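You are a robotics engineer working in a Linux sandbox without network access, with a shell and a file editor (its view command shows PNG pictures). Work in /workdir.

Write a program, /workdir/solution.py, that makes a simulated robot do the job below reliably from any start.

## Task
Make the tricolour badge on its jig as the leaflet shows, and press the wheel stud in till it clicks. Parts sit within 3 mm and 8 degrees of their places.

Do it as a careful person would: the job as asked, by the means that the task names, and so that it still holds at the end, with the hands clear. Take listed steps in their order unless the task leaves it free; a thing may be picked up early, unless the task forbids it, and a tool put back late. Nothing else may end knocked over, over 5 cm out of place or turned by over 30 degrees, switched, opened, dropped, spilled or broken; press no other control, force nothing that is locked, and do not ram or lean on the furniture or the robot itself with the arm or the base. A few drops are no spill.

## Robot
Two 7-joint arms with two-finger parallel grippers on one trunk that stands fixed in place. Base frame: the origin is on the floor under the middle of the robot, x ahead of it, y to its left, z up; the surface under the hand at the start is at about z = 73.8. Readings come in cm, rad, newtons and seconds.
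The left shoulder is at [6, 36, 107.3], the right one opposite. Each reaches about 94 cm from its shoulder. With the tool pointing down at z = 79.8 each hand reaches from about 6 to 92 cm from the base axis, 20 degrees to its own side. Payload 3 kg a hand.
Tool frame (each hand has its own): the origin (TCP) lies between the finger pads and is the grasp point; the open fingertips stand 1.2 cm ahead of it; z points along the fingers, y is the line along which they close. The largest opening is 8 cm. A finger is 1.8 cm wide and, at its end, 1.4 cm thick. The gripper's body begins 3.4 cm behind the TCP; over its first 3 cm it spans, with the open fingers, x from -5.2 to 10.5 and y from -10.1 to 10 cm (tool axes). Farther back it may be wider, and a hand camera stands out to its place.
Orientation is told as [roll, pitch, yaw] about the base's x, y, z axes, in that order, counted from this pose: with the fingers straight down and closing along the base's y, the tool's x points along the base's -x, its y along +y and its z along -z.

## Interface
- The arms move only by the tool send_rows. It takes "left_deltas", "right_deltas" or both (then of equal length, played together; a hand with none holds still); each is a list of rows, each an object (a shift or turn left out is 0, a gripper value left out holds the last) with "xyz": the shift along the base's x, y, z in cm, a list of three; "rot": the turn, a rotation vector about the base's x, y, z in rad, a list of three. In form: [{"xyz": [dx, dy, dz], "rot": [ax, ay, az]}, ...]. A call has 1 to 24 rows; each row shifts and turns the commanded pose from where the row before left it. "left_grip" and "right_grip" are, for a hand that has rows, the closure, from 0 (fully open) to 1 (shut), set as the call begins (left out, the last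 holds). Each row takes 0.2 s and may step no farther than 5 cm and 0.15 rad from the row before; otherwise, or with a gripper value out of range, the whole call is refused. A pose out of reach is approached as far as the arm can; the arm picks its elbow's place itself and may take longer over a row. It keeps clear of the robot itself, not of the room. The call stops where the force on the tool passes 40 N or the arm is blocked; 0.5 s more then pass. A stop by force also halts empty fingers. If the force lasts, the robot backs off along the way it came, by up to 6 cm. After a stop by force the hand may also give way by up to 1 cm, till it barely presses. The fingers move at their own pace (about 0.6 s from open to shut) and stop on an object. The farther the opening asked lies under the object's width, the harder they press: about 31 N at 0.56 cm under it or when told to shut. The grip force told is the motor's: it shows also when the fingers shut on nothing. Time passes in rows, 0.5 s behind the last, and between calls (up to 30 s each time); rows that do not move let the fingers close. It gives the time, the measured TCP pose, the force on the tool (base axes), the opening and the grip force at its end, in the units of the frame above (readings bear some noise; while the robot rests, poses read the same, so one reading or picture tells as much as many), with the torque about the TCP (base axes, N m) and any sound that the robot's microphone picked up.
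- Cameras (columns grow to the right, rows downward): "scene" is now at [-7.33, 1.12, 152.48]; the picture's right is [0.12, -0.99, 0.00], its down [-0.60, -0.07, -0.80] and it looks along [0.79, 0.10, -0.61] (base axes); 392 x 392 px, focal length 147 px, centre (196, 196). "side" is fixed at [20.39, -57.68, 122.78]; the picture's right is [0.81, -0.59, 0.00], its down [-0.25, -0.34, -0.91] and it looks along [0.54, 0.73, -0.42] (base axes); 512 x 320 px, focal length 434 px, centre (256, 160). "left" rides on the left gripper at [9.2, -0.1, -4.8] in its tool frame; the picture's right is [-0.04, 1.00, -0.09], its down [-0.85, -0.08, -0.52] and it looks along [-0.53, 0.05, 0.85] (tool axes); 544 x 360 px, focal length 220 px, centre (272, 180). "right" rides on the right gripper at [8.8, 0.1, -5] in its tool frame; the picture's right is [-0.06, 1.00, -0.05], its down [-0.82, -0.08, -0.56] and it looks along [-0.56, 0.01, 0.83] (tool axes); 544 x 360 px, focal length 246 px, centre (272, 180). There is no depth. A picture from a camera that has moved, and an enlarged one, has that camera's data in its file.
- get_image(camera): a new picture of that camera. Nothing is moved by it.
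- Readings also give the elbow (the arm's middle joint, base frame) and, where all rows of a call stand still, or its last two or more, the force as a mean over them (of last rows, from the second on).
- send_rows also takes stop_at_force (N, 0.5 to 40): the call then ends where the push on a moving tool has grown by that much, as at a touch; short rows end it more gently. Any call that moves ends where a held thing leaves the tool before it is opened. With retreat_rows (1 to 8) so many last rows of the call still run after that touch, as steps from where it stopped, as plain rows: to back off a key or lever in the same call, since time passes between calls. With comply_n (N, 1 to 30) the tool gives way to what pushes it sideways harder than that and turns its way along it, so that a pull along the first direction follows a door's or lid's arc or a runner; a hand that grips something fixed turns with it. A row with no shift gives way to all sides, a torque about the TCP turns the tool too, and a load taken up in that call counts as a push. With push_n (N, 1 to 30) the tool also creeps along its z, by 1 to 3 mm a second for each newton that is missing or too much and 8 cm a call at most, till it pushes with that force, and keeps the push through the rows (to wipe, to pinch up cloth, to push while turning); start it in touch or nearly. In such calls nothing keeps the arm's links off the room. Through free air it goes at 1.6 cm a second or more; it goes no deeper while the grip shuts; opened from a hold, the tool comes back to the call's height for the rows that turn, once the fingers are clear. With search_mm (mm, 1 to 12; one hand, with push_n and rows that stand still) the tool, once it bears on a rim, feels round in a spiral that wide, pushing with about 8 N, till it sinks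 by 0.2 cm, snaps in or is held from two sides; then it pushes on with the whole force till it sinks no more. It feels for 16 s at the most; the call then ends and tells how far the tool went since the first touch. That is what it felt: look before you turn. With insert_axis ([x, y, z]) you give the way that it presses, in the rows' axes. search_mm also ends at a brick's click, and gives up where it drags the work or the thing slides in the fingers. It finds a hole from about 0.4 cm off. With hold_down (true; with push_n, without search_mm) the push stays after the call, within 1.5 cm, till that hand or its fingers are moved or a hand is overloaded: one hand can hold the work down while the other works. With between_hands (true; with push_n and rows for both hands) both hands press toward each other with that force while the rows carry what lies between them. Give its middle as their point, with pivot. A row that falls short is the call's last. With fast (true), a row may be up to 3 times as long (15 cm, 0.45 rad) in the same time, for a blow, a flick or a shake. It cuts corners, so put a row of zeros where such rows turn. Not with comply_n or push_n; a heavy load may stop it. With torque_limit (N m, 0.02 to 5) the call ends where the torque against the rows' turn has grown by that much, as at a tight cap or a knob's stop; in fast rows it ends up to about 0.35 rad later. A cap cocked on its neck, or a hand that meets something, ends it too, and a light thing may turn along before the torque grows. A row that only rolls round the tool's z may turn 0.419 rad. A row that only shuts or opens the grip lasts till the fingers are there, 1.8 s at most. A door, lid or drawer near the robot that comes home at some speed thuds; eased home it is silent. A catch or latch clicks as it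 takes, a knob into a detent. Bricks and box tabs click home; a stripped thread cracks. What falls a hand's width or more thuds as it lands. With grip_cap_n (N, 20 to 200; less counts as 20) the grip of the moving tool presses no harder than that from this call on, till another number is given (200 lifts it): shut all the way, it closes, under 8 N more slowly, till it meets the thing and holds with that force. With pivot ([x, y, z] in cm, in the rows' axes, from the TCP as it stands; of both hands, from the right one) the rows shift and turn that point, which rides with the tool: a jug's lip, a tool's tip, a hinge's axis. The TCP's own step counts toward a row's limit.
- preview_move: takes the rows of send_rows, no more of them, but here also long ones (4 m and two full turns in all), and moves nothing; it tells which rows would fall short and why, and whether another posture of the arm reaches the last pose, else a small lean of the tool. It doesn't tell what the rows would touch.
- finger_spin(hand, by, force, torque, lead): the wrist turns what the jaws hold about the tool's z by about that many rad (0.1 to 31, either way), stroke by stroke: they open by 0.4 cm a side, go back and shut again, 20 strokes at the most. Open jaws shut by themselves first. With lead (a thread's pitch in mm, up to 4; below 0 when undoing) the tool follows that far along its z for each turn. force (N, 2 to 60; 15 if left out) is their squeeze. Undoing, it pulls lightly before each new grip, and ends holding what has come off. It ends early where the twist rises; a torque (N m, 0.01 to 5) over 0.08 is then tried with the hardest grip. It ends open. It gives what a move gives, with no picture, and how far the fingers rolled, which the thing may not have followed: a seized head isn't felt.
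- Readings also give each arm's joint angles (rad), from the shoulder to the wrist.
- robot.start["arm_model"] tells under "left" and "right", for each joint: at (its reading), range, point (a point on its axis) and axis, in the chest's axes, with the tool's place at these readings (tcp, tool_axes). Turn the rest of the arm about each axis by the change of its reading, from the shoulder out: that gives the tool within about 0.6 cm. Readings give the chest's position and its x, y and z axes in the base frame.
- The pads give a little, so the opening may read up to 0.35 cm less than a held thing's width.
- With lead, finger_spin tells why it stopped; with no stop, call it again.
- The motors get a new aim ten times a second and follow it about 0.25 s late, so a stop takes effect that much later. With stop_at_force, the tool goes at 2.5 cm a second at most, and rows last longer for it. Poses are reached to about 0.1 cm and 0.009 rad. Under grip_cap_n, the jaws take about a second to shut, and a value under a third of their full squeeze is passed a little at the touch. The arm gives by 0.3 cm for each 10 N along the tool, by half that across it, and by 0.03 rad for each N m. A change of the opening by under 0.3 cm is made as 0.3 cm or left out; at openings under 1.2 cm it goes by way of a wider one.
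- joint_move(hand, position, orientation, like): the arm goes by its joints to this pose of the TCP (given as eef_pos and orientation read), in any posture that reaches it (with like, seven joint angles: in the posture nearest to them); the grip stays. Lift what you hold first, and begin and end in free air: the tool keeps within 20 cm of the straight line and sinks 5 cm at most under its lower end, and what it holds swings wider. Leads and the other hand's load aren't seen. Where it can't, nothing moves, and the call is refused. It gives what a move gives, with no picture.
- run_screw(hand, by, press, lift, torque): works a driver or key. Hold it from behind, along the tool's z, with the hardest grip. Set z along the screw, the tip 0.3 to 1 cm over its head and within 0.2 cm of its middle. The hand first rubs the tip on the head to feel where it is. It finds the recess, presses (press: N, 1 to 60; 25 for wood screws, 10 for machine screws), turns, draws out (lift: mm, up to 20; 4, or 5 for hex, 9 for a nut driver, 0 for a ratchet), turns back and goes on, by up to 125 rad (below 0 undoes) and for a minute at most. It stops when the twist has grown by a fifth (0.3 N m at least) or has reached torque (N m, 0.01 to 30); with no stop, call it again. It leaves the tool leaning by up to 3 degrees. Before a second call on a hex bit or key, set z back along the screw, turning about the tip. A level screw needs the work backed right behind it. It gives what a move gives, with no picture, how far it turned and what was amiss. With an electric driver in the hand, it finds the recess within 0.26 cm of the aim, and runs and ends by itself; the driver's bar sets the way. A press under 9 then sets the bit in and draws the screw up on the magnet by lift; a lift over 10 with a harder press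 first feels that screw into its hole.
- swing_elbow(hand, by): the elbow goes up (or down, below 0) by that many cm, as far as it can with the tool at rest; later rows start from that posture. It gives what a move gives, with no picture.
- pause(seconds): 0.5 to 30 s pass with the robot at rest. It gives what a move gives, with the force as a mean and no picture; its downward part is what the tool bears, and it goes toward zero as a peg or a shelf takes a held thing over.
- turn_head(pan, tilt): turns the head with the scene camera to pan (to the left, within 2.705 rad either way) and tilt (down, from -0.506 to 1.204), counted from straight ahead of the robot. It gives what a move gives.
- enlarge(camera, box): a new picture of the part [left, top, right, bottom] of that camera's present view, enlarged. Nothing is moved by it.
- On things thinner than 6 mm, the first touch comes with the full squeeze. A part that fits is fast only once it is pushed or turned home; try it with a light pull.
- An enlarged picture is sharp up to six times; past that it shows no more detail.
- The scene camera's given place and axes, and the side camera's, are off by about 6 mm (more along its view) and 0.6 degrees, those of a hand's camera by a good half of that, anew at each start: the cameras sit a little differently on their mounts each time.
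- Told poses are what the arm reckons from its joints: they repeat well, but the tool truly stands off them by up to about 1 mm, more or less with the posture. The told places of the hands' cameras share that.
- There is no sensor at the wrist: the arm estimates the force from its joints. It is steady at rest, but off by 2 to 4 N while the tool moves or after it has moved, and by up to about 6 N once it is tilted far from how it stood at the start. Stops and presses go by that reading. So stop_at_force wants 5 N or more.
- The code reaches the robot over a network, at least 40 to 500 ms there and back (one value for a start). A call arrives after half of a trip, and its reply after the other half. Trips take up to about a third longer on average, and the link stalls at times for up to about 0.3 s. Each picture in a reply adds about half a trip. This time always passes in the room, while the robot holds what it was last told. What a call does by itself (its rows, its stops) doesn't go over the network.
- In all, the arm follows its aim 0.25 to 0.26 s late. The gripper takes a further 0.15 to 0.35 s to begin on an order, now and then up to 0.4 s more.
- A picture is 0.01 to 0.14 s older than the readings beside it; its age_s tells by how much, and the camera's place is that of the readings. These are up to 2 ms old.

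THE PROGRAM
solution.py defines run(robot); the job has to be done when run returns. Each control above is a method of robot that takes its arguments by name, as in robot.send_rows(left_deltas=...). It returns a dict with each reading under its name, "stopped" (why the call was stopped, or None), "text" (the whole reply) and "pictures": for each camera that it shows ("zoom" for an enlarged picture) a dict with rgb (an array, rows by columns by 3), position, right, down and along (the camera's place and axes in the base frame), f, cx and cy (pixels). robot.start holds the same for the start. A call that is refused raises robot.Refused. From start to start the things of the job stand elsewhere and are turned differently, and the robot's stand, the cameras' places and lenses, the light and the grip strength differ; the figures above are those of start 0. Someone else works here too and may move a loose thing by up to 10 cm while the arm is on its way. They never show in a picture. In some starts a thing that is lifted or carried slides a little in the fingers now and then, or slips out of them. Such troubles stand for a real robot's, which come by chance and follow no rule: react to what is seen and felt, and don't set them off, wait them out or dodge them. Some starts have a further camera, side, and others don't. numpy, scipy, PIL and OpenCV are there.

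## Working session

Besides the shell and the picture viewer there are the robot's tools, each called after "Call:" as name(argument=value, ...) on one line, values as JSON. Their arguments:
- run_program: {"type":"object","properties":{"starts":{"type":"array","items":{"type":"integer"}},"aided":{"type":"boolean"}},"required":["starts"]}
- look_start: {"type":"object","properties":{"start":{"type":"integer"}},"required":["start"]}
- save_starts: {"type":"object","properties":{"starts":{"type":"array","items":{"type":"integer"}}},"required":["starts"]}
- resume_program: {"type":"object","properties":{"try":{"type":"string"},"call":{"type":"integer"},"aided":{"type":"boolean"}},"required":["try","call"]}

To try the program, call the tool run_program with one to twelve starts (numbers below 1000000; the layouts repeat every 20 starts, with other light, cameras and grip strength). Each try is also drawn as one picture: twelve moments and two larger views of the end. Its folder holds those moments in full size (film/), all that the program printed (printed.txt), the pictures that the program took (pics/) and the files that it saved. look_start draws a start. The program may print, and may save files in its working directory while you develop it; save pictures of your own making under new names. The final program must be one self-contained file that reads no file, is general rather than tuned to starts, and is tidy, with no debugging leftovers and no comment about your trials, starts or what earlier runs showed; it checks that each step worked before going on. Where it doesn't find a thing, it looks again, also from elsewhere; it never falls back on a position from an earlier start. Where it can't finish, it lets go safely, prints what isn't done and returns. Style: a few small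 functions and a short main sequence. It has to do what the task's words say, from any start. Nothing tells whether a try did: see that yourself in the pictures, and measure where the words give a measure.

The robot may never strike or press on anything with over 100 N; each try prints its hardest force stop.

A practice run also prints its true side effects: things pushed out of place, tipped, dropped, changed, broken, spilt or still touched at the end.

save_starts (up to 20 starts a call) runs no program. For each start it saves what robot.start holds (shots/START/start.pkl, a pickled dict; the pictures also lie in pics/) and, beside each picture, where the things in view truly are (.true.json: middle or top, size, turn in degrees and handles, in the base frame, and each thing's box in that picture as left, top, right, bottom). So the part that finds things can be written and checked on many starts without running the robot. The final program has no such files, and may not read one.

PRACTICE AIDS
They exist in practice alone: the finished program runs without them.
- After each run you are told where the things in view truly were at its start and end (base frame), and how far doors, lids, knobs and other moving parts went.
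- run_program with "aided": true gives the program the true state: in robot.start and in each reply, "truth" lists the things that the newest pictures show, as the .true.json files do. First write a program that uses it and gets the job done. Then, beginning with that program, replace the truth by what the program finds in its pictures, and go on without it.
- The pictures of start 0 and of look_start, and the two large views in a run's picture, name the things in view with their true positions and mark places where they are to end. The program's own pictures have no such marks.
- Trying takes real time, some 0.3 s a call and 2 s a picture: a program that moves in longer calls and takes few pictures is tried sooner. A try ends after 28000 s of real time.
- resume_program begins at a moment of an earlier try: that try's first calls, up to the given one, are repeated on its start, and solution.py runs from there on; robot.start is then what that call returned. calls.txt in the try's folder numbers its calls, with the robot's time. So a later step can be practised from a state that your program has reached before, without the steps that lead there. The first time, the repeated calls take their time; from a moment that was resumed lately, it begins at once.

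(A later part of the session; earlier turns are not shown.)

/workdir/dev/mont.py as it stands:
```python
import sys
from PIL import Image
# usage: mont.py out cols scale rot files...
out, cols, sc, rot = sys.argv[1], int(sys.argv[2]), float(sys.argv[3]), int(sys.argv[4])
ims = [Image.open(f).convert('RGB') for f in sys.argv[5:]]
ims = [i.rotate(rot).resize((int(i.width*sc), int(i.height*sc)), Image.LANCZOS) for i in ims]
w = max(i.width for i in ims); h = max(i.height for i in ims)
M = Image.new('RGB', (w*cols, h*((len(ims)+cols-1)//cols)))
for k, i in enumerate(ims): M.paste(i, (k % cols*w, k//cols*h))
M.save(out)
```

Call:
run_program(starts=[50,51,52,53,54,55,56,57,58,59])

```text
start 50: the program ran to its end; ended at 956 s after 493 calls; force stops 0; side effects: none; picture: runs/024_start50/film.png
truly, at the start (base frame, cm): badge back middle [79.0, 28.3, 75.7], turned -103.0 degrees; badge tail middle [62.9, 20.6, 76.2], turned -82.0 degrees; badge tail middle [62.4, 29.6, 75.9], turned -65.0 degrees; badge tail middle [62.6, 25.6, 76.2], turned 110.0 degrees; pleated fan middle [61.8, -6.6, 76.4], turned -94.0 degrees; pleated fan middle [68.6, -7.0, 76.4], turned -94.0 degrees; pleated fan middle [75.3, -7.2, 76.4], turned -47.0 degrees; large rosette middle [58.2, -18.8, 75.8], turned 17.0 degrees; small rosette middle [66.9, -14.4, 75.8], turned 177.0 degrees; wheel stud middle [78.1, -20.7, 76.3], turned 32.0 degrees; rosette board middle [68.4, -11.8, 76.1], turned -94.0 degrees; tail board middle [67.0, 25.7, 75.1], turned -85.0 degrees; badge leaflet middle [91.3, -2.3, 87.5], turned -88.0 degrees; badge jig middle [68.1, 8.7, 76.4], turned -88.0 degrees; white t-shirt middle [75.4, -47.2, 78.1], its own corners (two of the hem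, then the upper outer ends) [[75.1, -41.0, 74.8], [75.8, -47.3, 74.8], [66.1, -51.4, 74.7], [83.0, -42.0, 74.7]], the middle of its top edge [75.4, -56.2, 75.0], 19% lying open; laundry tray middle [74.8, -47.1, 77.0], turned -88.0 degrees
truly, at the end (base frame, cm): badge back middle [72.7, 8.9, 78.1], turned -88.0 degrees; badge tail middle [62.4, 21.3, 76.2], turned -84.0 degrees; badge tail middle [62.0, 30.3, 75.9], turned -66.0 degrees; badge tail middle [48.0, -0.1, 74.4], turned -30.0 degrees; pleated fan middle [61.8, -6.6, 76.4], turned -94.0 degrees; pleated fan middle [68.6, -7.0, 76.4], turned -94.0 degrees; pleated fan middle [75.3, -7.2, 76.4], turned -47.0 degrees; large rosette middle [58.2, -18.8, 75.8], turned 17.0 degrees; small rosette middle [66.9, -14.4, 75.8], turned 177.0 degrees; wheel stud middle [78.1, -20.7, 76.3], turned 32.0 degrees; tail board middle [66.5, 26.4, 75.1], turned -88.0 degrees; white t-shirt middle [75.4, -47.2, 78.1], its own corners (two of the hem, then the upper outer ends) [[75.1, -41.0, 74.8], [75.8, -47.3, 74.8], [66.1, -51.4, 74.7], [83.0, -42.0, 74.7]], the middle of its top edge [75.4, -56.2, 75.0], 19% lying open; laundry tray middle [74.8, -47.1, 77.0], turned -88.0 degrees
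Not done: the green tail isn't in its place.

start 51: the program ran to its end; ended at 1036 s after 565 calls; force stops 0; side effects: none; picture: runs/024_start51/film.png
truly, at the start (base frame, cm): badge back middle [82.8, 26.5, 74.7], turned 174.0 degrees; badge tail middle [65.6, 19.8, 75.4], turned 84.0 degrees; badge tail middle [65.3, 24.6, 75.4], turned -92.0 degrees; badge tail middle [65.2, 29.6, 75.4], turned -107.0 degrees; pleated fan middle [62.4, -8.3, 75.6], turned -69.0 degrees; pleated fan middle [69.2, -8.1, 75.6], turned -63.0 degrees; pleated fan middle [76.0, -8.0, 75.6], turned -89.0 degrees; large rosette middle [57.4, -23.5, 74.2], turned 167.0 degrees; small rosette middle [73.5, -18.6, 75.1], turned -45.0 degrees; wheel stud middle [79.3, -15.2, 75.5], turned -14.0 degrees; tail board middle [70.0, 24.7, 74.3], turned -88.0 degrees; badge jig middle [68.4, 5.7, 75.6], turned -94.0 degrees; rosette board middle [69.4, -12.9, 75.3], turned -89.0 degrees; white t-shirt middle [69.8, -50.6, 77.3], its own corners (two of the hem, then the upper outer ends) [[70.2, -44.4, 74.0], [70.2, -50.8, 74.0], [60.1, -53.9, 74.0], [77.9, -46.3, 74.0]], the middle of its top edge [68.8, -59.6, 74.2], 19% lying open; laundry tray middle [69.2, -50.5, 76.2], turned -94.0 degrees; badge leaflet middle [97.1, 10.9, 86.7], turned -98.0 degrees
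truly, at the end (base frame, cm): badge back middle [73.0, 5.3, 77.3], turned -93.0 degrees; badge tail middle [66.3, 8.8, 77.3], turned -108.0 degrees; badge tail middle [65.5, 5.8, 77.3], turned -95.0 degrees; badge tail middle [66.0, 2.7, 77.3], turned -80.0 degrees; pleated fan middle [76.0, 5.1, 78.0], turned -92.0 degrees; pleated fan middle [72.5, 7.4, 78.0], turned 28.0 degrees; pleated fan middle [72.3, 3.3, 78.0], turned 145.0 degrees; large rosette middle [73.7, 5.2, 78.4], turned 166.0 degrees; small rosette middle [73.6, 5.3, 79.1], turned -40.0 degrees; wheel stud middle [73.6, 5.3, 78.9], turned -88.0 degrees; white t-shirt middle [69.8, -50.6, 77.3], its own corners (two of the hem, then the upper outer ends) [[70.2, -44.4, 74.0], [70.2, -50.8, 74.0], [60.1, -53.9, 74.0], [77.9, -46.3, 74.0]], the middle of its top edge [68.8, -59.6, 74.2], 19% lying open; laundry tray middle [69.2, -50.5, 76.2], turned -94.0 degrees
The badge is made and its stud has clicked in.

start 52: the program ran to its end; ended at 584 s after 369 calls; force stops 0; side effects: none; picture: runs/024_start52/film.png
truly, at the start (base frame, cm): badge back middle [73.0, 26.9, 75.2], turned 84.0 degrees; badge tail middle [58.4, 21.0, 75.8], turned 93.0 degrees; badge tail middle [58.5, 16.0, 75.4], turned 63.0 degrees; badge tail middle [58.4, 26.0, 75.8], turned -88.0 degrees; pleated fan middle [55.5, -11.7, 76.0], turned -91.0 degrees; pleated fan middle [62.3, -11.8, 76.0], turned -91.0 degrees; pleated fan middle [69.1, -12.0, 76.0], turned -91.0 degrees; large rosette middle [56.1, -21.3, 75.8], turned 143.0 degrees; small rosette middle [62.2, -24.8, 75.3], turned 109.0 degrees; wheel stud middle [62.8, -18.4, 75.9], turned -164.0 degrees; tail board middle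 [62.9, 21.4, 74.7], turned -88.0 degrees; rosette board middle [62.4, -16.6, 75.7], turned -91.0 degrees; badge jig middle [62.9, 4.2, 76.0], turned -95.0 degrees; white t-shirt middle [63.4, -52.2, 77.7], its own corners (two of the hem, then the upper outer ends) [[63.9, -46.0, 74.4], [63.8, -52.3, 74.4], [53.7, -55.3, 74.3], [71.6, -47.9, 74.3]], the middle of its top edge [62.3, -61.2, 74.6], 19% lying open; laundry tray middle [62.8, -52.0, 76.6], turned -95.0 degrees
truly, at the end (base frame, cm): badge back middle [67.4, 3.7, 77.6], turned -94.0 degrees; badge tail middle [60.8, 7.4, 77.7], turned -109.0 degrees; badge tail middle [59.9, 4.4, 77.7], turned -95.0 degrees; badge tail middle [60.3, 1.2, 77.7], turned -81.0 degrees; pleated fan middle [67.1, 5.9, 78.4], turned 25.0 degrees; pleated fan middle [66.8, 1.7, 78.4], turned 143.0 degrees; pleated fan middle [70.5, 3.5, 78.4], turned -94.0 degrees; large rosette middle [68.1, 3.7, 78.8], turned 133.0 degrees; small rosette middle [68.1, 3.7, 79.5], turned 103.0 degrees; wheel stud middle [68.1, 3.7, 79.3], turned -95.0 degrees; white t-shirt middle [63.4, -52.2, 77.7], its own corners (two of the hem, then the upper outer ends) [[63.9, -46.0, 74.4], [63.8, -52.3, 74.4], [53.7, -55.3, 74.3], [71.6, -47.9, 74.3]], the middle of its top edge [62.3, -61.2, 74.6], 19% lying open; laundry tray middle [62.8, -52.0, 76.6], turned -95.0 degrees; tail board middle [62.9, 21.4, 74.7], turned -88.0 degrees; rosette board middle [62.3, -16.6, 75.7], turned -91.0 degrees
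The badge is made and its stud has clicked in.

start 53: the program ran to its end; ended at 593 s after 398 calls; force stops 0; side effects: none; picture: runs/024_start53/film.png
truly, at the start (base frame, cm): badge back middle [72.6, 35.2, 76.1], turned -167.0 degrees; badge tail middle [63.8, 30.1, 76.8], turned 108.0 degrees; badge tail middle [65.1, 20.9, 76.8], turned -81.0 degrees; badge tail middle [64.8, 25.6, 76.8], turned -69.0 degrees; pleated fan middle [61.6, -6.0, 77.0], turned -91.0 degrees; pleated fan middle [68.4, -6.2, 77.0], turned -75.0 degrees; pleated fan middle [75.1, -6.1, 77.0], turned -20.0 degrees; large rosette middle [58.3, -14.6, 76.5], turned 114.0 degrees; small rosette middle [72.7, -19.1, 76.3], turned -51.0 degrees; wheel stud middle [80.7, -17.8, 76.0], turned 64.0 degrees; tail board middle [68.6, 26.3, 75.7], turned -81.0 degrees; rosette board middle [68.5, -11.0, 76.7], turned -91.0 degrees; badge jig middle [70.1, 8.5, 77.0], turned -87.0 degrees
truly, at the end (base frame, cm): badge back middle [74.7, 8.7, 78.6], turned -87.0 degrees; badge tail middle [67.6, 11.3, 78.7], turned -101.0 degrees; badge tail middle [67.2, 8.3, 78.7], turned -88.0 degrees; badge tail middle [68.0, 5.3, 78.7], turned -73.0 degrees; pleated fan middle [74.2, 6.5, 79.4], turned 152.0 degrees; pleated fan middle [74.0, 10.6, 79.4], turned 32.0 degrees; pleated fan middle [77.8, 8.8, 79.4], turned -87.0 degrees; large rosette middle [75.4, 8.6, 79.8], turned 121.0 degrees; small rosette middle [75.4, 8.7, 80.5], turned -86.0 degrees; wheel stud middle [75.3, 8.7, 80.3], turned -140.0 degrees; white t-shirt middle [74.1, -48.3, 78.7], its own corners (two of the hem, then the upper outer ends) [[74.1, -42.1, 75.4], [74.5, -48.4, 75.4],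 [64.6, -52.1, 75.3], [81.9, -43.5, 75.3]], the middle of its top edge [73.6, -57.3, 75.6], 19% lying open; tail board middle [68.6, 26.3, 75.7], turned -81.0 degrees; laundry tray middle [73.5, -48.2, 77.6], turned -91.0 degrees
The badge is made and its stud has clicked in.

start 54: the program ran to its end; ended at 787 s after 429 calls; force stops 0; side effects: none; picture: runs/024_start54/film.png
truly, at the start (base frame, cm): badge back middle [74.0, 10.6, 75.4], turned 91.0 degrees; badge tail middle [60.8, 12.7, 75.8], turned 71.0 degrees; badge tail middle [62.1, 22.0, 75.8], turned -115.0 degrees; badge tail middle [62.1, 17.0, 75.8], turned -99.0 degrees; pleated fan middle [58.0, -20.4, 75.9], turned -73.0 degrees; pleated fan middle [64.5, -18.3, 75.9], turned -73.0 degrees; pleated fan middle [71.0, -16.3, 75.9], turned -73.0 degrees; large rosette middle [55.4, -27.5, 75.0], turned 68.0 degrees; small rosette middle [69.6, -29.3, 75.4], turned 158.0 degrees; wheel stud middle [53.7, -20.4, 75.9], turned -162.0 degrees; rosette board middle [66.1, -22.9, 75.6], turned -73.0 degrees; tail board middle [65.9, 17.0, 74.7], turned -94.0 degrees; badge jig middle [66.9, -1.0, 75.9], turned -91.0 degrees; white t-shirt middle [71.4, -57.2, 77.7], its own corners (two of the hem, then the upper outer ends) [[71.4, -51.0, 74.3], [71.8, -57.3, 74.3], [61.9, -61.0, 74.3], [79.2, -52.4, 74.3]], the middle of its top edge [71.0, -66.3, 74.5], 19% lying open; badge leaflet middle [92.1, -5.4, 87.1], turned -88.0 degrees; laundry tray middle [70.8, -57.1, 76.5], turned -91.0 degrees
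truly, at the end (base frame, cm): badge back middle [71.4, -1.0, 77.6], turned -91.0 degrees; badge tail middle [64.6, 2.1, 77.7], turned -104.0 degrees; badge tail middle [63.9, -1.0, 77.7], turned -90.0 degrees; badge tail middle [64.5, -4.0, 77.7], turned -76.0 degrees; pleated fan middle [70.9, 1.0, 78.3], turned 29.0 degrees; pleated fan middle [74.5, -1.1, 78.3], turned -91.0 degrees; pleated fan middle [70.8, -3.1, 78.3], turned 148.0 degrees; large rosette middle [72.0, -1.0, 78.8], turned 100.0 degrees; small rosette middle [72.1, -1.0, 79.5], turned 141.0 degrees; wheel stud middle [72.1, -1.1, 79.2], turned 68.0 degrees; rosette board middle [64.0, -20.6, 75.6], turned -80.0 degrees; white t-shirt middle [71.4, -57.2, 77.7], its own corners (two of the hem, then the upper outer ends) [[71.4, -51.0, 74.3], [71.8, -57.3, 74.3], [61.9, -61.0, 74.3], [79.2, -52.4, 74.3]], the middle of its top edge [71.0, -66.3, 74.5], 19% lying open
The badge is made and its stud has clicked in.

start 55: the program ran to its end; ended at 759 s after 465 calls; force stops 0; side effects: none; picture: runs/024_start55/film.png
truly, at the start (base frame, cm): badge back middle [83.1, 20.4, 74.9], turned 154.0 degrees; badge tail middle [66.3, 27.3, 76.1], turned 70.0 degrees; badge tail middle [64.2, 22.3, 76.1], turned -104.0 degrees; badge tail middle [68.5, 31.7, 76.1], turned -108.0 degrees; pleated fan middle [64.6, -11.4, 76.3], turned -96.0 degrees; pleated fan middle [71.4, -12.2, 76.3], turned -96.0 degrees; pleated fan middle [78.2, -12.9, 76.3], turned -83.0 degrees; large rosette middle [64.3, -21.0, 76.1], turned -170.0 degrees; small rosette middle [74.4, -15.8, 75.7], turned 124.0 degrees; wheel stud middle [62.3, -24.7, 75.3], turned 180.0 degrees; tail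 board middle [70.4, 25.2, 75.0], turned -113.0 degrees; badge jig middle [72.1, 3.7, 76.3], turned -96.0 degrees; rosette board middle [71.0, -17.0, 76.0], turned -97.0 degrees; badge leaflet middle [99.5, 4.5, 87.4], turned -91.0 degrees
truly, at the end (base frame, cm): badge back middle [76.6, 3.2, 78.0], turned -96.0 degrees; badge tail middle [70.1, 6.9, 78.0], turned -110.0 degrees; badge tail middle [69.1, 4.0, 78.0], turned -97.0 degrees; badge tail middle [69.4, 0.9, 78.0], turned -82.0 degrees; pleated fan middle [76.3, 5.3, 78.7], turned 24.0 degrees; pleated fan middle [75.8, 1.1, 78.7], turned 143.0 degrees; pleated fan middle [79.6, 2.8, 78.7], turned -97.0 degrees; large rosette middle [77.2, 3.1, 79.1], turned -159.0 degrees; small rosette middle [77.3, 3.1, 79.8], turned 102.0 degrees; wheel stud middle [77.3, 3.1, 79.6], turned -118.0 degrees; white t-shirt middle [74.1, -50.9, 78.0], its own corners (two of the hem, then the upper outer ends) [[74.2, -44.6, 74.7], [74.5, -51.0, 74.7], [64.6, -54.5, 74.6], [82.0, -46.2, 74.6]], the middle of its top edge [73.6, -59.9, 74.9], 19% lying open; tail board middle [70.4, 25.2, 75.0], turned -113.0 degrees; laundry tray middle [73.5, -50.7, 76.9], turned -91.0 degrees
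The badge is made and its stud has clicked in.

start 56: the program ran to its end; ended at 524 s after 354 calls; force stops 0; side effects: none; picture: runs/024_start56/film.png
truly, at the start (base frame, cm): badge back middle [64.8, 25.7, 76.5], turned 153.0 degrees; badge tail middle [53.3, 21.2, 76.8], turned -107.0 degrees; badge tail middle [53.0, 17.0, 76.8], turned -88.0 degrees; badge tail middle [53.5, 26.1, 76.8], turned 82.0 degrees; pleated fan middle [52.8, -13.2, 77.0], turned -94.0 degrees; pleated fan middle [59.6, -13.6, 77.0], turned -96.0 degrees; pleated fan middle [66.4, -14.1, 77.0], turned -94.0 degrees; large rosette middle [53.0, -22.9, 76.9], turned -92.0 degrees; small rosette middle [60.6, -23.3, 76.9], turned -94.0 degrees; wheel stud middle [71.7, -21.5, 75.7], turned -94.0 degrees; tail board middle [57.7, 21.1, 75.8], turned -96.0 degrees; rosette board middle [59.5, -18.4, 76.7], turned -94.0 degrees; badge jig middle [62.7, 1.5, 77.0], turned -94.0 degrees; badge leaflet middle [85.8, 7.6, 88.1], turned -91.0 degrees; flag middle [66.7, 54.7, 76.7], its own corners [[64.1, 47.1, 75.3], [60.7, 56.6, 75.0], [61.0, 63.1, 75.0], [76.4, 51.7, 75.1]], 36% lying open; white t-shirt middle [67.4, -54.5, 78.8], its own corners (two of the hem, then the upper outer ends) [[67.2, -48.3, 75.4], [67.8, -54.6, 75.4], [58.2, -58.8, 75.4], [75.0, -49.4, 75.4]], the middle of its top edge [67.4, -63.6, 75.6], 19% lying open
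truly, at the end (base frame, cm): badge back middle [67.3, 1.1, 78.7], turned -93.0 degrees; badge tail middle [60.5, 4.6, 78.8], turned -109.0 degrees; badge tail middle [59.7, 1.6, 78.8], turned -95.0 degrees; badge tail middle [60.2, -1.4, 78.8], turned -81.0 degrees; pleated fan middle [70.3, 1.0, 79.4], turned -92.0 degrees; pleated fan middle [66.7, -1.0, 79.4], turned 148.0 degrees; pleated fan middle [66.8, 3.2, 79.4], turned 27.0 degrees; large rosette middle [67.9, 1.1, 79.9], turned -92.0 degrees; small rosette middle [67.9, 1.1, 80.6], turned -92.0 degrees; wheel stud middle [67.9, 1.1, 80.3], turned -78.0 degrees; tail board middle [57.7, 21.1, 75.8], turned -96.0 degrees; white t-shirt middle [67.4, -54.5, 78.8], its own corners (two of the hem, then the upper outer ends) [[67.2, -48.3, 75.4], [67.8, -54.6, 75.4], [58.2, -58.8, 75.4], [75.0, -49.4, 75.4]], the middle of its top edge [67.4, -63.6, 75.6], 19% lying open; flag middle [66.7, 54.7, 76.7], its own corners [[64.1, 47.1, 75.3], [60.7, 56.6, 75.0], [61.0, 63.1, 75.0], [76.4, 51.7, 75.1]], 36% lying open; rosette board middle [59.5, -18.4, 76.7], turned -94.0 degrees; laundry tray middle [66.9, -54.5, 77.6], turned -88.0 degrees
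The badge is made and its stud has clicked in.

start 57: the program ran to its end; ended at 603 s after 332 calls; force stops 0; side effects: none; picture: runs/024_start57/film.png
truly, at the start (base frame, cm): badge back middle [78.1, 13.7, 74.8], turned -137.0 degrees; badge tail middle [59.2, 11.2, 75.7], turned -85.0 degrees; badge tail middle [59.8, 16.1, 75.7], turned -94.0 degrees; badge tail middle [61.5, 20.7, 75.7], turned -121.0 degrees; pleated fan middle [56.8, -16.5, 75.9], turned -108.0 degrees; pleated fan middle [63.3, -18.6, 75.9], turned -108.0 degrees; pleated fan middle [69.7, -20.7, 75.9], turned -108.0 degrees; large rosette middle [51.9, -31.0, 74.9], turned -60.0 degrees; small rosette middle [59.4, -29.6, 75.3], turned -67.0 degrees; wheel stud middle [69.1, -33.3, 75.8], turned 98.0 degrees; rosette board middle [61.9, -23.2, 75.6], turned -108.0 degrees; tail board middle [64.4, 15.1, 74.6], turned -105.0 degrees; white t-shirt middle [64.8, -59.5, 77.6], its own corners (two of the hem, then the upper outer ends) [[65.4, -53.3, 74.2], [65.2, -59.7, 74.2], [55.1, -62.5, 74.2], [73.0, -55.4, 74.2]], the middle of its top edge [63.6, -68.5, 74.4], 19% lying open; laundry tray middle [64.2, -59.4, 76.5], turned -95.0 degrees; badge jig middle [67.7, -3.4, 75.9], turned -98.0 degrees
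truly, at the end (base frame, cm): badge back middle [72.3, -4.1, 77.5], turned -98.0 degrees; badge tail middle [65.9, -0.1, 77.6], turned -112.0 degrees; badge tail middle [64.9, -3.0, 77.6], turned -98.0 degrees; badge tail middle [65.1, -6.1, 77.6], turned -84.0 degrees; pleated fan middle [72.1, -1.9, 78.3], turned 22.0 degrees; pleated fan middle [71.5, -6.1, 78.3], turned 142.0 degrees; pleated fan middle [75.3, -4.5, 78.3], turned -98.0 degrees; large rosette middle [73.0, -4.1, 78.7], turned -60.0 degrees; small rosette middle [73.0, -4.2, 79.4], turned -58.0 degrees; wheel stud middle [72.9, -4.2, 79.1], turned -141.0 degrees; rosette board middle [61.9, -23.2, 75.6], turned -108.0 degrees; white t-shirt middle [64.8, -59.5, 77.6], its own corners (two of the hem, then the upper outer ends) [[65.4, -53.3, 74.2], [65.2, -59.7, 74.2], [55.1, -62.5, 74.2], [73.0, -55.4, 74.2]], the middle of its top edge [63.6, -68.5, 74.4], 19% lying open; laundry tray middle [64.2, -59.4, 76.5], turned -95.0 degrees
The badge is made and its stud has clicked in.

start 58: the program ran to its end; ended at 755 s after 387 calls; force stops 0; side effects: none; picture: runs/024_start58/film.png
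truly, at the start (base frame, cm): badge back middle [65.5, 25.8, 75.8], turned 22.0 degrees; badge tail middle [55.6, 14.4, 75.8], turned -80.0 degrees; badge tail middle [53.3, 24.0, 75.8], turned 87.0 degrees; badge tail middle [55.1, 19.6, 75.8], turned -81.0 degrees; pleated fan middle [53.8, -12.8, 75.9], turned -92.0 degrees; pleated fan middle [60.6, -13.0, 75.9], turned -92.0 degrees; pleated fan middle [67.4, -13.2, 75.9], turned -92.0 degrees; large rosette middle [48.9, -23.1, 75.0], turned -94.0 degrees; small rosette middle [56.6, -21.2, 75.5], turned 59.0 degrees; wheel stud middle [53.7, -28.9, 74.6], turned 56.0 degrees; tail board middle [58.8, 20.6, 74.7], turned -76.0 degrees; rosette board middle [60.7, -17.8, 75.6], turned -92.0 degrees; badge leaflet middle [85.3, -6.1, 87.1], turned -85.0 degrees; flag middle [66.5, 54.1, 75.7], its own corners [[63.8, 46.4, 74.3], [60.5, 56.0, 73.9], [60.8, 62.6, 73.9], [76.1, 51.0, 74.0]], 36% lying open; badge jig middle [59.5, 0.8, 75.9], turned -89.0 degrees; white t-shirt middle [66.0, -55.2, 77.7], its own corners (two of the hem, then the upper outer ends) [[65.8, -49.0, 74.3], [66.4, -55.3, 74.3], [56.7, -59.3, 74.3], [73.7, -50.1, 74.3]], the middle of its top edge [65.9, -64.3, 74.5], 19% lying open
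truly, at the end (base frame, cm): badge back middle [64.1, 0.8, 77.6], turned -88.0 degrees; badge tail middle [57.2, 3.8, 77.7], turned -104.0 degrees; badge tail middle [56.6, 0.7, 77.7], turned -89.0 degrees; badge tail middle [57.3, -2.4, 77.7], turned -74.0 degrees; pleated fan middle [63.6, -1.3, 78.3], turned 151.0 degrees; pleated fan middle [67.2, 0.9, 78.3], turned -87.0 degrees; pleated fan middle [63.4, 2.9, 78.3], turned 30.0 degrees; large rosette middle [64.7, 0.8, 78.8], turned -90.0 degrees; small rosette middle [64.7, 0.8, 79.5], turned 54.0 degrees; wheel stud middle [64.7, 0.9, 79.2], turned 177.0 degrees; white t-shirt middle [66.0, -55.2, 77.7], its own corners (two of the hem, then the upper outer ends) [[65.8, -49.0, 74.3], [66.4, -55.3, 74.3], [56.7, -59.3, 74.3], [73.7, -50.1, 74.3]], the middle of its top edge [65.9, -64.3, 74.5], 19% lying open; tail board middle [58.8, 20.6, 74.7], turned -76.0 degrees; flag middle [66.5, 54.1, 75.7], its own corners [[63.8, 46.4, 74.3], [60.5, 56.0, 73.9], [60.8, 62.6, 73.9], [76.1, 51.0, 74.0]], 36% lying open; laundry tray middle [65.4, -55.1, 76.5], turned -89.0 degrees; rosette board middle [60.5, -17.8, 75.6], turned -91.0 degrees
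The badge is made and its stud has clicked in.

start 59: the program ran to its end; ended at 899 s after 429 calls; force stops 0; side effects: none; picture: runs/024_start59/film.png
truly, at the start (base frame, cm): badge back middle [76.2, 16.6, 75.4], turned -111.0 degrees; badge tail middle [65.1, 10.6, 75.7], turned -99.0 degrees; badge tail middle [64.1, 5.9, 75.7], turned 64.0 degrees; badge tail middle [64.9, 15.4, 75.7], turned -98.0 degrees; pleated fan middle [61.1, -25.2, 75.9], turned -80.0 degrees; pleated fan middle [67.8, -24.0, 75.9], turned -67.0 degrees; pleated fan middle [74.3, -22.6, 75.9], turned -25.0 degrees; large rosette middle [57.7, -32.0, 75.0], turned -151.0 degrees; small rosette middle [67.0, -35.3, 75.3], turned 35.0 degrees; wheel stud middle [77.1, -30.2, 75.8], turned 8.0 degrees; tail board middle [69.1, 10.2, 74.6], turned -97.0 degrees; badge jig middle [70.5, -7.8, 75.9], turned -93.0 degrees; rosette board middle [68.8, -28.7, 75.6], turned -80.0 degrees
truly, at the end (base frame, cm): badge back middle [75.0, -8.1, 77.6], turned -93.0 degrees; badge tail middle [68.3, -4.6, 77.6], turned -108.0 degrees; badge tail middle [67.5, -7.7, 77.6], turned -93.0 degrees; badge tail middle [68.0, -10.8, 77.6], turned -79.0 degrees; pleated fan middle [74.4, -10.2, 78.3], turned 147.0 degrees; pleated fan middle [78.0, -8.3, 78.3], turned -92.0 degrees; pleated fan middle [74.6, -6.1, 78.3], turned 27.0 degrees; large rosette middle [75.7, -8.2, 78.7], turned -155.0 degrees; small rosette middle [75.7, -8.2, 79.4], turned 37.0 degrees; wheel stud middle [75.6, -8.2, 79.2], turned -134.0 degrees; rosette board middle [68.8, -28.8, 75.6], turned -80.0 degrees
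The badge is made and its stud has clicked in.
```

```bash
cd /workdir && python dev/brief.py 024 'NONE|NOTSEAT|!! [^D]|i\(.*i\(|Error|PRESS F|DRAG|OVERT|limit' | cut -c1-240
```

```text
== 024_start50
[59] green tail left c5.20 #28:0.59 !! the fingers didn't get it #29:0.52 #30:0.63 #31:0.54
[102] green tail left c0.17 #34:0.7 !! the fingers met something #35:0.52 #36:0.71 #37:0.51
[145] green tail right c2.48 #42:0.71 !! the fingers met something #43:0.51 #44:0.74 #45:0.52
[256] green tail right c4.80 #62:0.71 !! the fingers met something jm #63:0.52 #64:0.73 #65:0.55
[481] green tail right c7.28 #102:0.73 !! the fingers met something
repeats [11, 3, 3]
== 024_start51
[31] back left c3.88 #14:0.54 [41]the held thing left the tool; the commanded pose i !! the held thing left the tool; the comman #15:0.7 #16:0.63 #17NONE(back 0.09) #18NONE(back 0.2) #19NONE(back 0.13) #20NONE(back 0.16) #21NONE(back 0.08) 
[73] back left c4.25 #25:0.54 !! the fingers met something #26:0.69 #27:0.63 #28:0.47 pv
[115] back left c0.20 #31:0.56 [133]stop #36:0.43 i(.06,-.03,.43|4,-0|j.72) #38:0.44 [140]stop #40:0.4 i(.15,-.06,.41|7,0|j.6) #42:0.41 i(-.08,.01,.18|1,-0|j.7) S(.05,-.05|0,-0|j.68) OK
[241] orange tail left c0.18 #74:0.64 [252]the held thing left the tool; the commanded pose i !! the held thing left the tool; the comman #75:0.53 #76:0.6 #77:0.58 #78:0.74
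[446] DRAG wheel stud c0 #166:0.64
[460] OVERTURN wheel stud right c2.05 #167:0.43 #168:0.46 jm
[484] wheel stud left c3.39 #169:0.48 !! it isn't where it was #170:0.55 #171:0.57 #172:0.7
[501] wheel stud left c4.75 #173NONE(wheel stud 0.11) !! it isn't where it was #174:0.55 #175:0.57 #176NONE(wheel stud 0.1) #177:0.52
== 024_start52
[206] fan left c0.77 #89:0.65 [217]the held thing left the tool; the commanded pose i !! the held thing left the tool; the comman #90:0.5 #91:0.62 #92NONE(fan 0.34) #93:0.5
== 024_start53
== 024_start54
[118] orange tail right c0.80 #48:0.74 [129]the held thing left the tool; the commanded pose i !! the held thing left the tool; the comman #49:0.56 jm #50:0.65 #51:0.65
[230] DRAG fan c0 #93:0.49
[243] DRAG fan c0 #94:0.51
[300] large rosette right c0.31 #115NONE(large rosette 0.18) !! it isn't where it was #116:0.55 #117:0.59 #118:0.55
[369] wheel stud right c3.64 #146NONE(wheel stud 0.17) !! it isn't where it was #147:0.57 #148:0.61 #149:0.67
== 024_start55
[37] back left c5.95 #17:0.54 [49]the held thing left the tool; the commanded pose i !! the held thing left the tool; the comman #18:0.63 #19:0.74 #20NONE(back 0.05) #21NONE(back 0.03) #22:0.58
[360] small rosette right c1.45 #131:0.65 #132:0.42 #135:0.39 #138:0.42 i(.02,-.22,.19|0,-0|j.51h.51) S(.17,-.00|0,-8|j.59h.54) NOTSEATED
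== 024_start56
[116] orange tail left c0.01 #51:0.69 i(.09,-.04,.38|3,-0|j.45) i(.22,-.06,.46|3,-0|j.46) i(-.05,.02,.20|6,-0|j.42) S(.06,.03|0,-0|j.49) OK S(.02,.00|0,-1|j.55) OK S(.04,.10|1,0|j.55) OK
== 024_start57
== 024_start58
[203] fan right c1.23 #88:0.63 [225]stop i(.15,.06,.67|0,0|j.44) [232]stop i(.30,.09,.72|1,0|j.43) [238]stop i(-.13,-.04,.72|1,0|j.4) [245]stop i(.08,.00,.71|3,0|j.44) i(.32,.19,.29|0,-0|j.46) S(.05,-.01|0,-1|j.42) OK S(.08,-.05|0,-1|j.45) 
[325] wheel stud right c2.49 #154:0.74 !! it isn't where it was #155:0.38 #156:0.64 #157:0.66
== 024_start59
[293] wheel stud right c9.89 #137:0.77 [299]stop !! the fingers met something #138:0.55 #139:0.63 #140:0.73
[333] wheel stud right c3.96 #143:0.73 [345]F [-2.2, -2.6, -2.2]the held thing left the tool; the commanded pose i['heard: thud'] !! the held thing left the tool; the comman #144:0.55 #145NONE(wheel stud 0.29) #146:0.55
[357] OVERTURN wheel stud right c1.67 #147:0.68 [377]F [-1.3, -0.5, -0.1]['heard: thud'] #148NONE(wheel stud 0.16) #149:0.7
```

```bash
cd /workdir && grep -A12 -E 'PLAN \[(59|102|145)\]' runs/024_start50/log.txt | cut -c1-175 | grep -v -E 'left_grip|right_grip|joint'; grep -E 'sighting/check_jig' runs/024_start50/log.txt | cut -c1-120; sed -n '108,112p' runs/024_start50/calls.txt | cut -c1-200; python dev/mont.py /tmp/m.png 3 0.55 0 runs/024_start50/o0{28,34,42}.jpg
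```

```text
PLAN [59] green tail left cost 5.20 grip [0.   0.   1.05] w 1.3 c 4.00 pick [58.06 24.03 76.95  0.   -0.    0.79] place [50.88  4.08 75.23  0.   -0.   -1.66] real 117
  #028 move_part/pick green tail: [0.59] [58.17 24.06 75.96] tilt 0.0 yaw -159.8 d [0.11 0.03 0.07]
     [64] t=103.8 left 12 rows {'stop_at_force': 8} -> [58.23 24.07 77.59] F [-0.6, 2.9, 3.3] gap 2.32  
     feel error [ 0.08 -0.   -0.12  0.12 -0.28 -0.22]
green tail: the fingers didn't get it
  #029 look_afresh/find jig: [0.52] [73.18  9.   77.6 ] tilt 0.1 yaw 2.3 d [-0.5   0.22  0.2 ]
  #030 look_afresh/find tail board: [0.63] [66.39 26.44 73.98] tilt 0.1 yaw 2.0 d [-0.5   0.71  0.08]
  #031 look_afresh/find green tail: [0.06 0.54] [57.79 23.98 76.43] tilt 3.9 yaw -127.5 d [ 0.18 -1.18  0.46]
PLAN none green tail
PLAN [80] green tail left cost 1.01 grip [-5.7   0.    1.05] w 2.0 c 0.00 pick [61.31 28.45 77.56  0.05  0.04  0.92] place [47.53 -0.86 75.23  0.   -0.   -2.09] real 147
--
PLAN [102] green tail left cost 0.17 grip [-5.7   0.    1.05] w 2.0 c 0.00 pick [47.42 -0.79 74.95  0.   -0.    1.05] place [64.99  5.42 79.55 -0.03  0.1   0.28] real 185
  #034 move_part/pick green tail: [0.7] [50.29  4.12 74.19] tilt 0.0 yaw 60.2 d [ 0.04 -0.04  0.29]
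     [107] t=177.4 left 12 rows {'stop_at_force': 8} -> [47.67 -0.47 75.56] F [0.3, 3.3, 1.1] gap 3.01  
     feel error [ 0.02  0.05 -0.09 -0.06 -0.1   0.32]
green tail: the fingers met something
  #035 look_afresh/find jig: [0.52] [73.17  9.02 77.58] tilt 0.1 yaw 2.3 d [-0.01  0.02 -0.02]
  #036 look_afresh/find rosette board: [0.71] [ 68.49 -11.9   74.11] tilt 0.0 yaw -4.0 d [ 0.01 -0.02  0.21]
  #037 look_afresh/find green tail: [0.51] [50.13  4.19 74.14] tilt 0.0 yaw 60.2 d [-0.34 -0.24  0.24]
PLAN [123] green tail left cost 1.77 grip [-5.7   0.    1.05] w 2.0 c 0.00 pick [47.44 -0.77 74.95  0.   -0.    1.05] place [64.98  5.44 79.54 -0.03  0.1   0.28] real 210
  #038 move_part/pick green tail: [0.71] [50.27  4.12 74.21] tilt 0.0 yaw 60.2 d [ 0.   -0.06  0.31]
--
PLAN [145] green tail right cost 2.48 grip [-5.7   0.    1.05] w 2.0 c 0.00 pick [47.44 -0.8  74.95  0.   -0.    4.19] place [65.    5.41 79.55 -0.03  0.1   3.43] real 240
  #042 move_part/pick green tail: [0.71] [50.36  3.97 74.2 ] tilt 0.0 yaw 60.1 d [ 0.09 -0.18  0.3 ]
     [151] t=263.0 right 12 rows {'stop_at_force': 8} -> [47.5  -1.04 75.61] F [0.9, -0.6, 3.2] gap 2.95  
     feel error [ 0.02  0.02 -0.04  0.26 -0.02 -0.04]
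green tail: the fingers met something
  #043 look_afresh/find jig: [0.51] [73.2   9.   77.57] tilt 0.1 yaw 2.3 d [ 0.    0.   -0.02]
  #044 look_afresh/find rosette board: [0.74] [ 68.47 -11.87  74.1 ] tilt 0.0 yaw -3.9 d [-0.01  0.02  0.2 ]
  #045 look_afresh/find green tail: [0.38 0.41 0.52] [50.33  4.04 74.18] tilt 0.0 yaw 60.1 d [0.   0.16 0.28]
PLAN [169] green tail left cost 3.37 grip [-5.7   0.    1.05] w 2.0 c 0.00 pick [47.64 -0.91 74.95  0.   -0.    1.05] place [65.    5.41 79.52 -0.03  0.1   0.28] real 297
  #046 move_part/pick green tail: [0.72] [50.26  4.12 74.2 ] tilt 0.0 yaw 60.3 d [-0.22  0.09  0.29]
  #025 sighting/check_jig jig: [0.66] [73.3   9.05 77.66] tilt 0.5 yaw 2.2 d [-0.01  0.03 -0.06]
  #027 sighting/check_jig jig: [0.66] [73.69  8.77 77.4 ] tilt 0.5 yaw 2.4 d [ 0.39 -0.28 -0.26]
108 178.9 s send_rows
109 180.7 s send_rows
110 182.3 s send_rows
111 184.8 s send_rows
112 188.0 s send_rows
```

View /tmp/m.png

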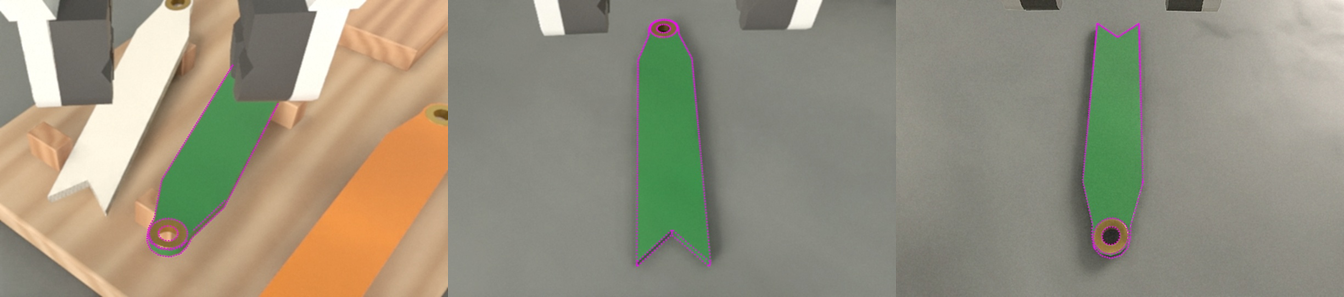

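```bash
cd /workdir && for d in runs/02[34]_* runs/018*; do awk -v d=$d '/^PLAN.* back .* w 4.0/{f=1; split($0,a,"pick"); print d, $2, $4, $6, $8,$9,$10,$11} f&&/grip.: 1.0/{print "   ", $(NF-1), $NF; c=1} f&&c&&(/STOP/||/#/){print "   " substr($0,1,130); f=0;c=0} /^back:/{f=0;c=0}' $d/log.txt; done | cut -c1-150; python dev/mont.py /tmp/m.png 3 0.55 0 runs/024_start51/o0{14,25}.jpg runs/024_start55/o017.jpg runs/024_start58/o0{93,94,97}.jpg runs/024_start51/o1{69,73}.jpg runs/024_start59/o137.jpg
```

```text
runs/023_start43 [38] left 4.49 [0.53 0.93 2.05] w
    gap 4.05
     #021 insert/check_hold back: [0.58] [71.15 -6.87 80.  ] tilt 0.9 yaw -4.5 d [ 0.05 -0.04  0.02]
runs/023_start47 [34] left 3.35 [ 0.53 -0.93 2.05]
    gap 4.08
        [43] t=73.7 left 24 rows {} -> [72.81 22.03 81.22] F [0.6, 0.9, -0.4] gap 2.88 STOP stopped in row 6 (left hand): the held th
runs/023_start47 [71] left 3.44 [ 0.53 -0.93 2.05]
    gap 4.08
     #027 insert/check_hold back: [0.55] [68.5  -0.39 79.83] tilt 0.3 yaw -5.3 d [0.04 0.04 0.05]
runs/023_start49 [34] left 5.82 [0.64 1.11 2.03] w
    gap 4.06
     #019 insert/check_hold back: [0.48] [75.1  -2.52 80.02] tilt 0.2 yaw -6.4 d [ 0.11 -0.13  0.03]
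runs/024_start51 [31] left 3.88 [ 0.74 -1.28 1.98]
    gap 4.06
        [41] t=58.3 left 3 rows {} -> [81.94 25.27 78.17] F [0.2, -0.2, 0.9] gap 3.56 STOP stopped in row 3 (left hand): the held thi
runs/024_start51 [73] left 4.25 [0.26 0.45 1.92] w
runs/024_start51 [94] left 5.06 [ 0.74 -1.28 1.98]
    gap 4.06
     #030 move_part/find back: [0.47 0.47 0.48 0.35] [49.13 -0.29 73.79] tilt 7.2 yaw -30.1 d [ 0.04 -0.01 -0.39]
runs/024_start52 [35] left 3.25 [ 0.53 -0.93 2.05]
    gap 4.05
     #016 insert/check_hold back: [0.47 0.47] [67.9   3.85 80.  ] tilt 0.4 yaw -3.9 d [ 0.01  0.05 -0.1 ]
runs/024_start54 [30] left 3.70 [ 0.53 -0.93 2.05]
    gap 4.05
     #015 insert/check_hold back: [0.57] [72.09 -1.25 79.97] tilt 1.0 yaw -1.3 d [-0.1   0.05 -0.09]
runs/024_start55 [32] left 4.72 [0.43 0.75 2.03] w
runs/024_start55 [37] left 5.95 [0.33 0.57 1.98] w
    gap 4.07
        [49] t=73.0 left 16 rows {} -> [78.74  7.23 82.04] F [1.6, 1.5, 1.6] gap 2.93 STOP stopped in row 8 (left hand): the held thi
runs/018_start34 [33] left 3.69 [ 0.53 -0.93 2.05]
    gap 4.05
     #018 insert/check_hold back: [0.52] [72.01 -1.28 80.2 ] tilt 0.8 yaw -1.3 d [-0.17 -0.02  0.04]
```

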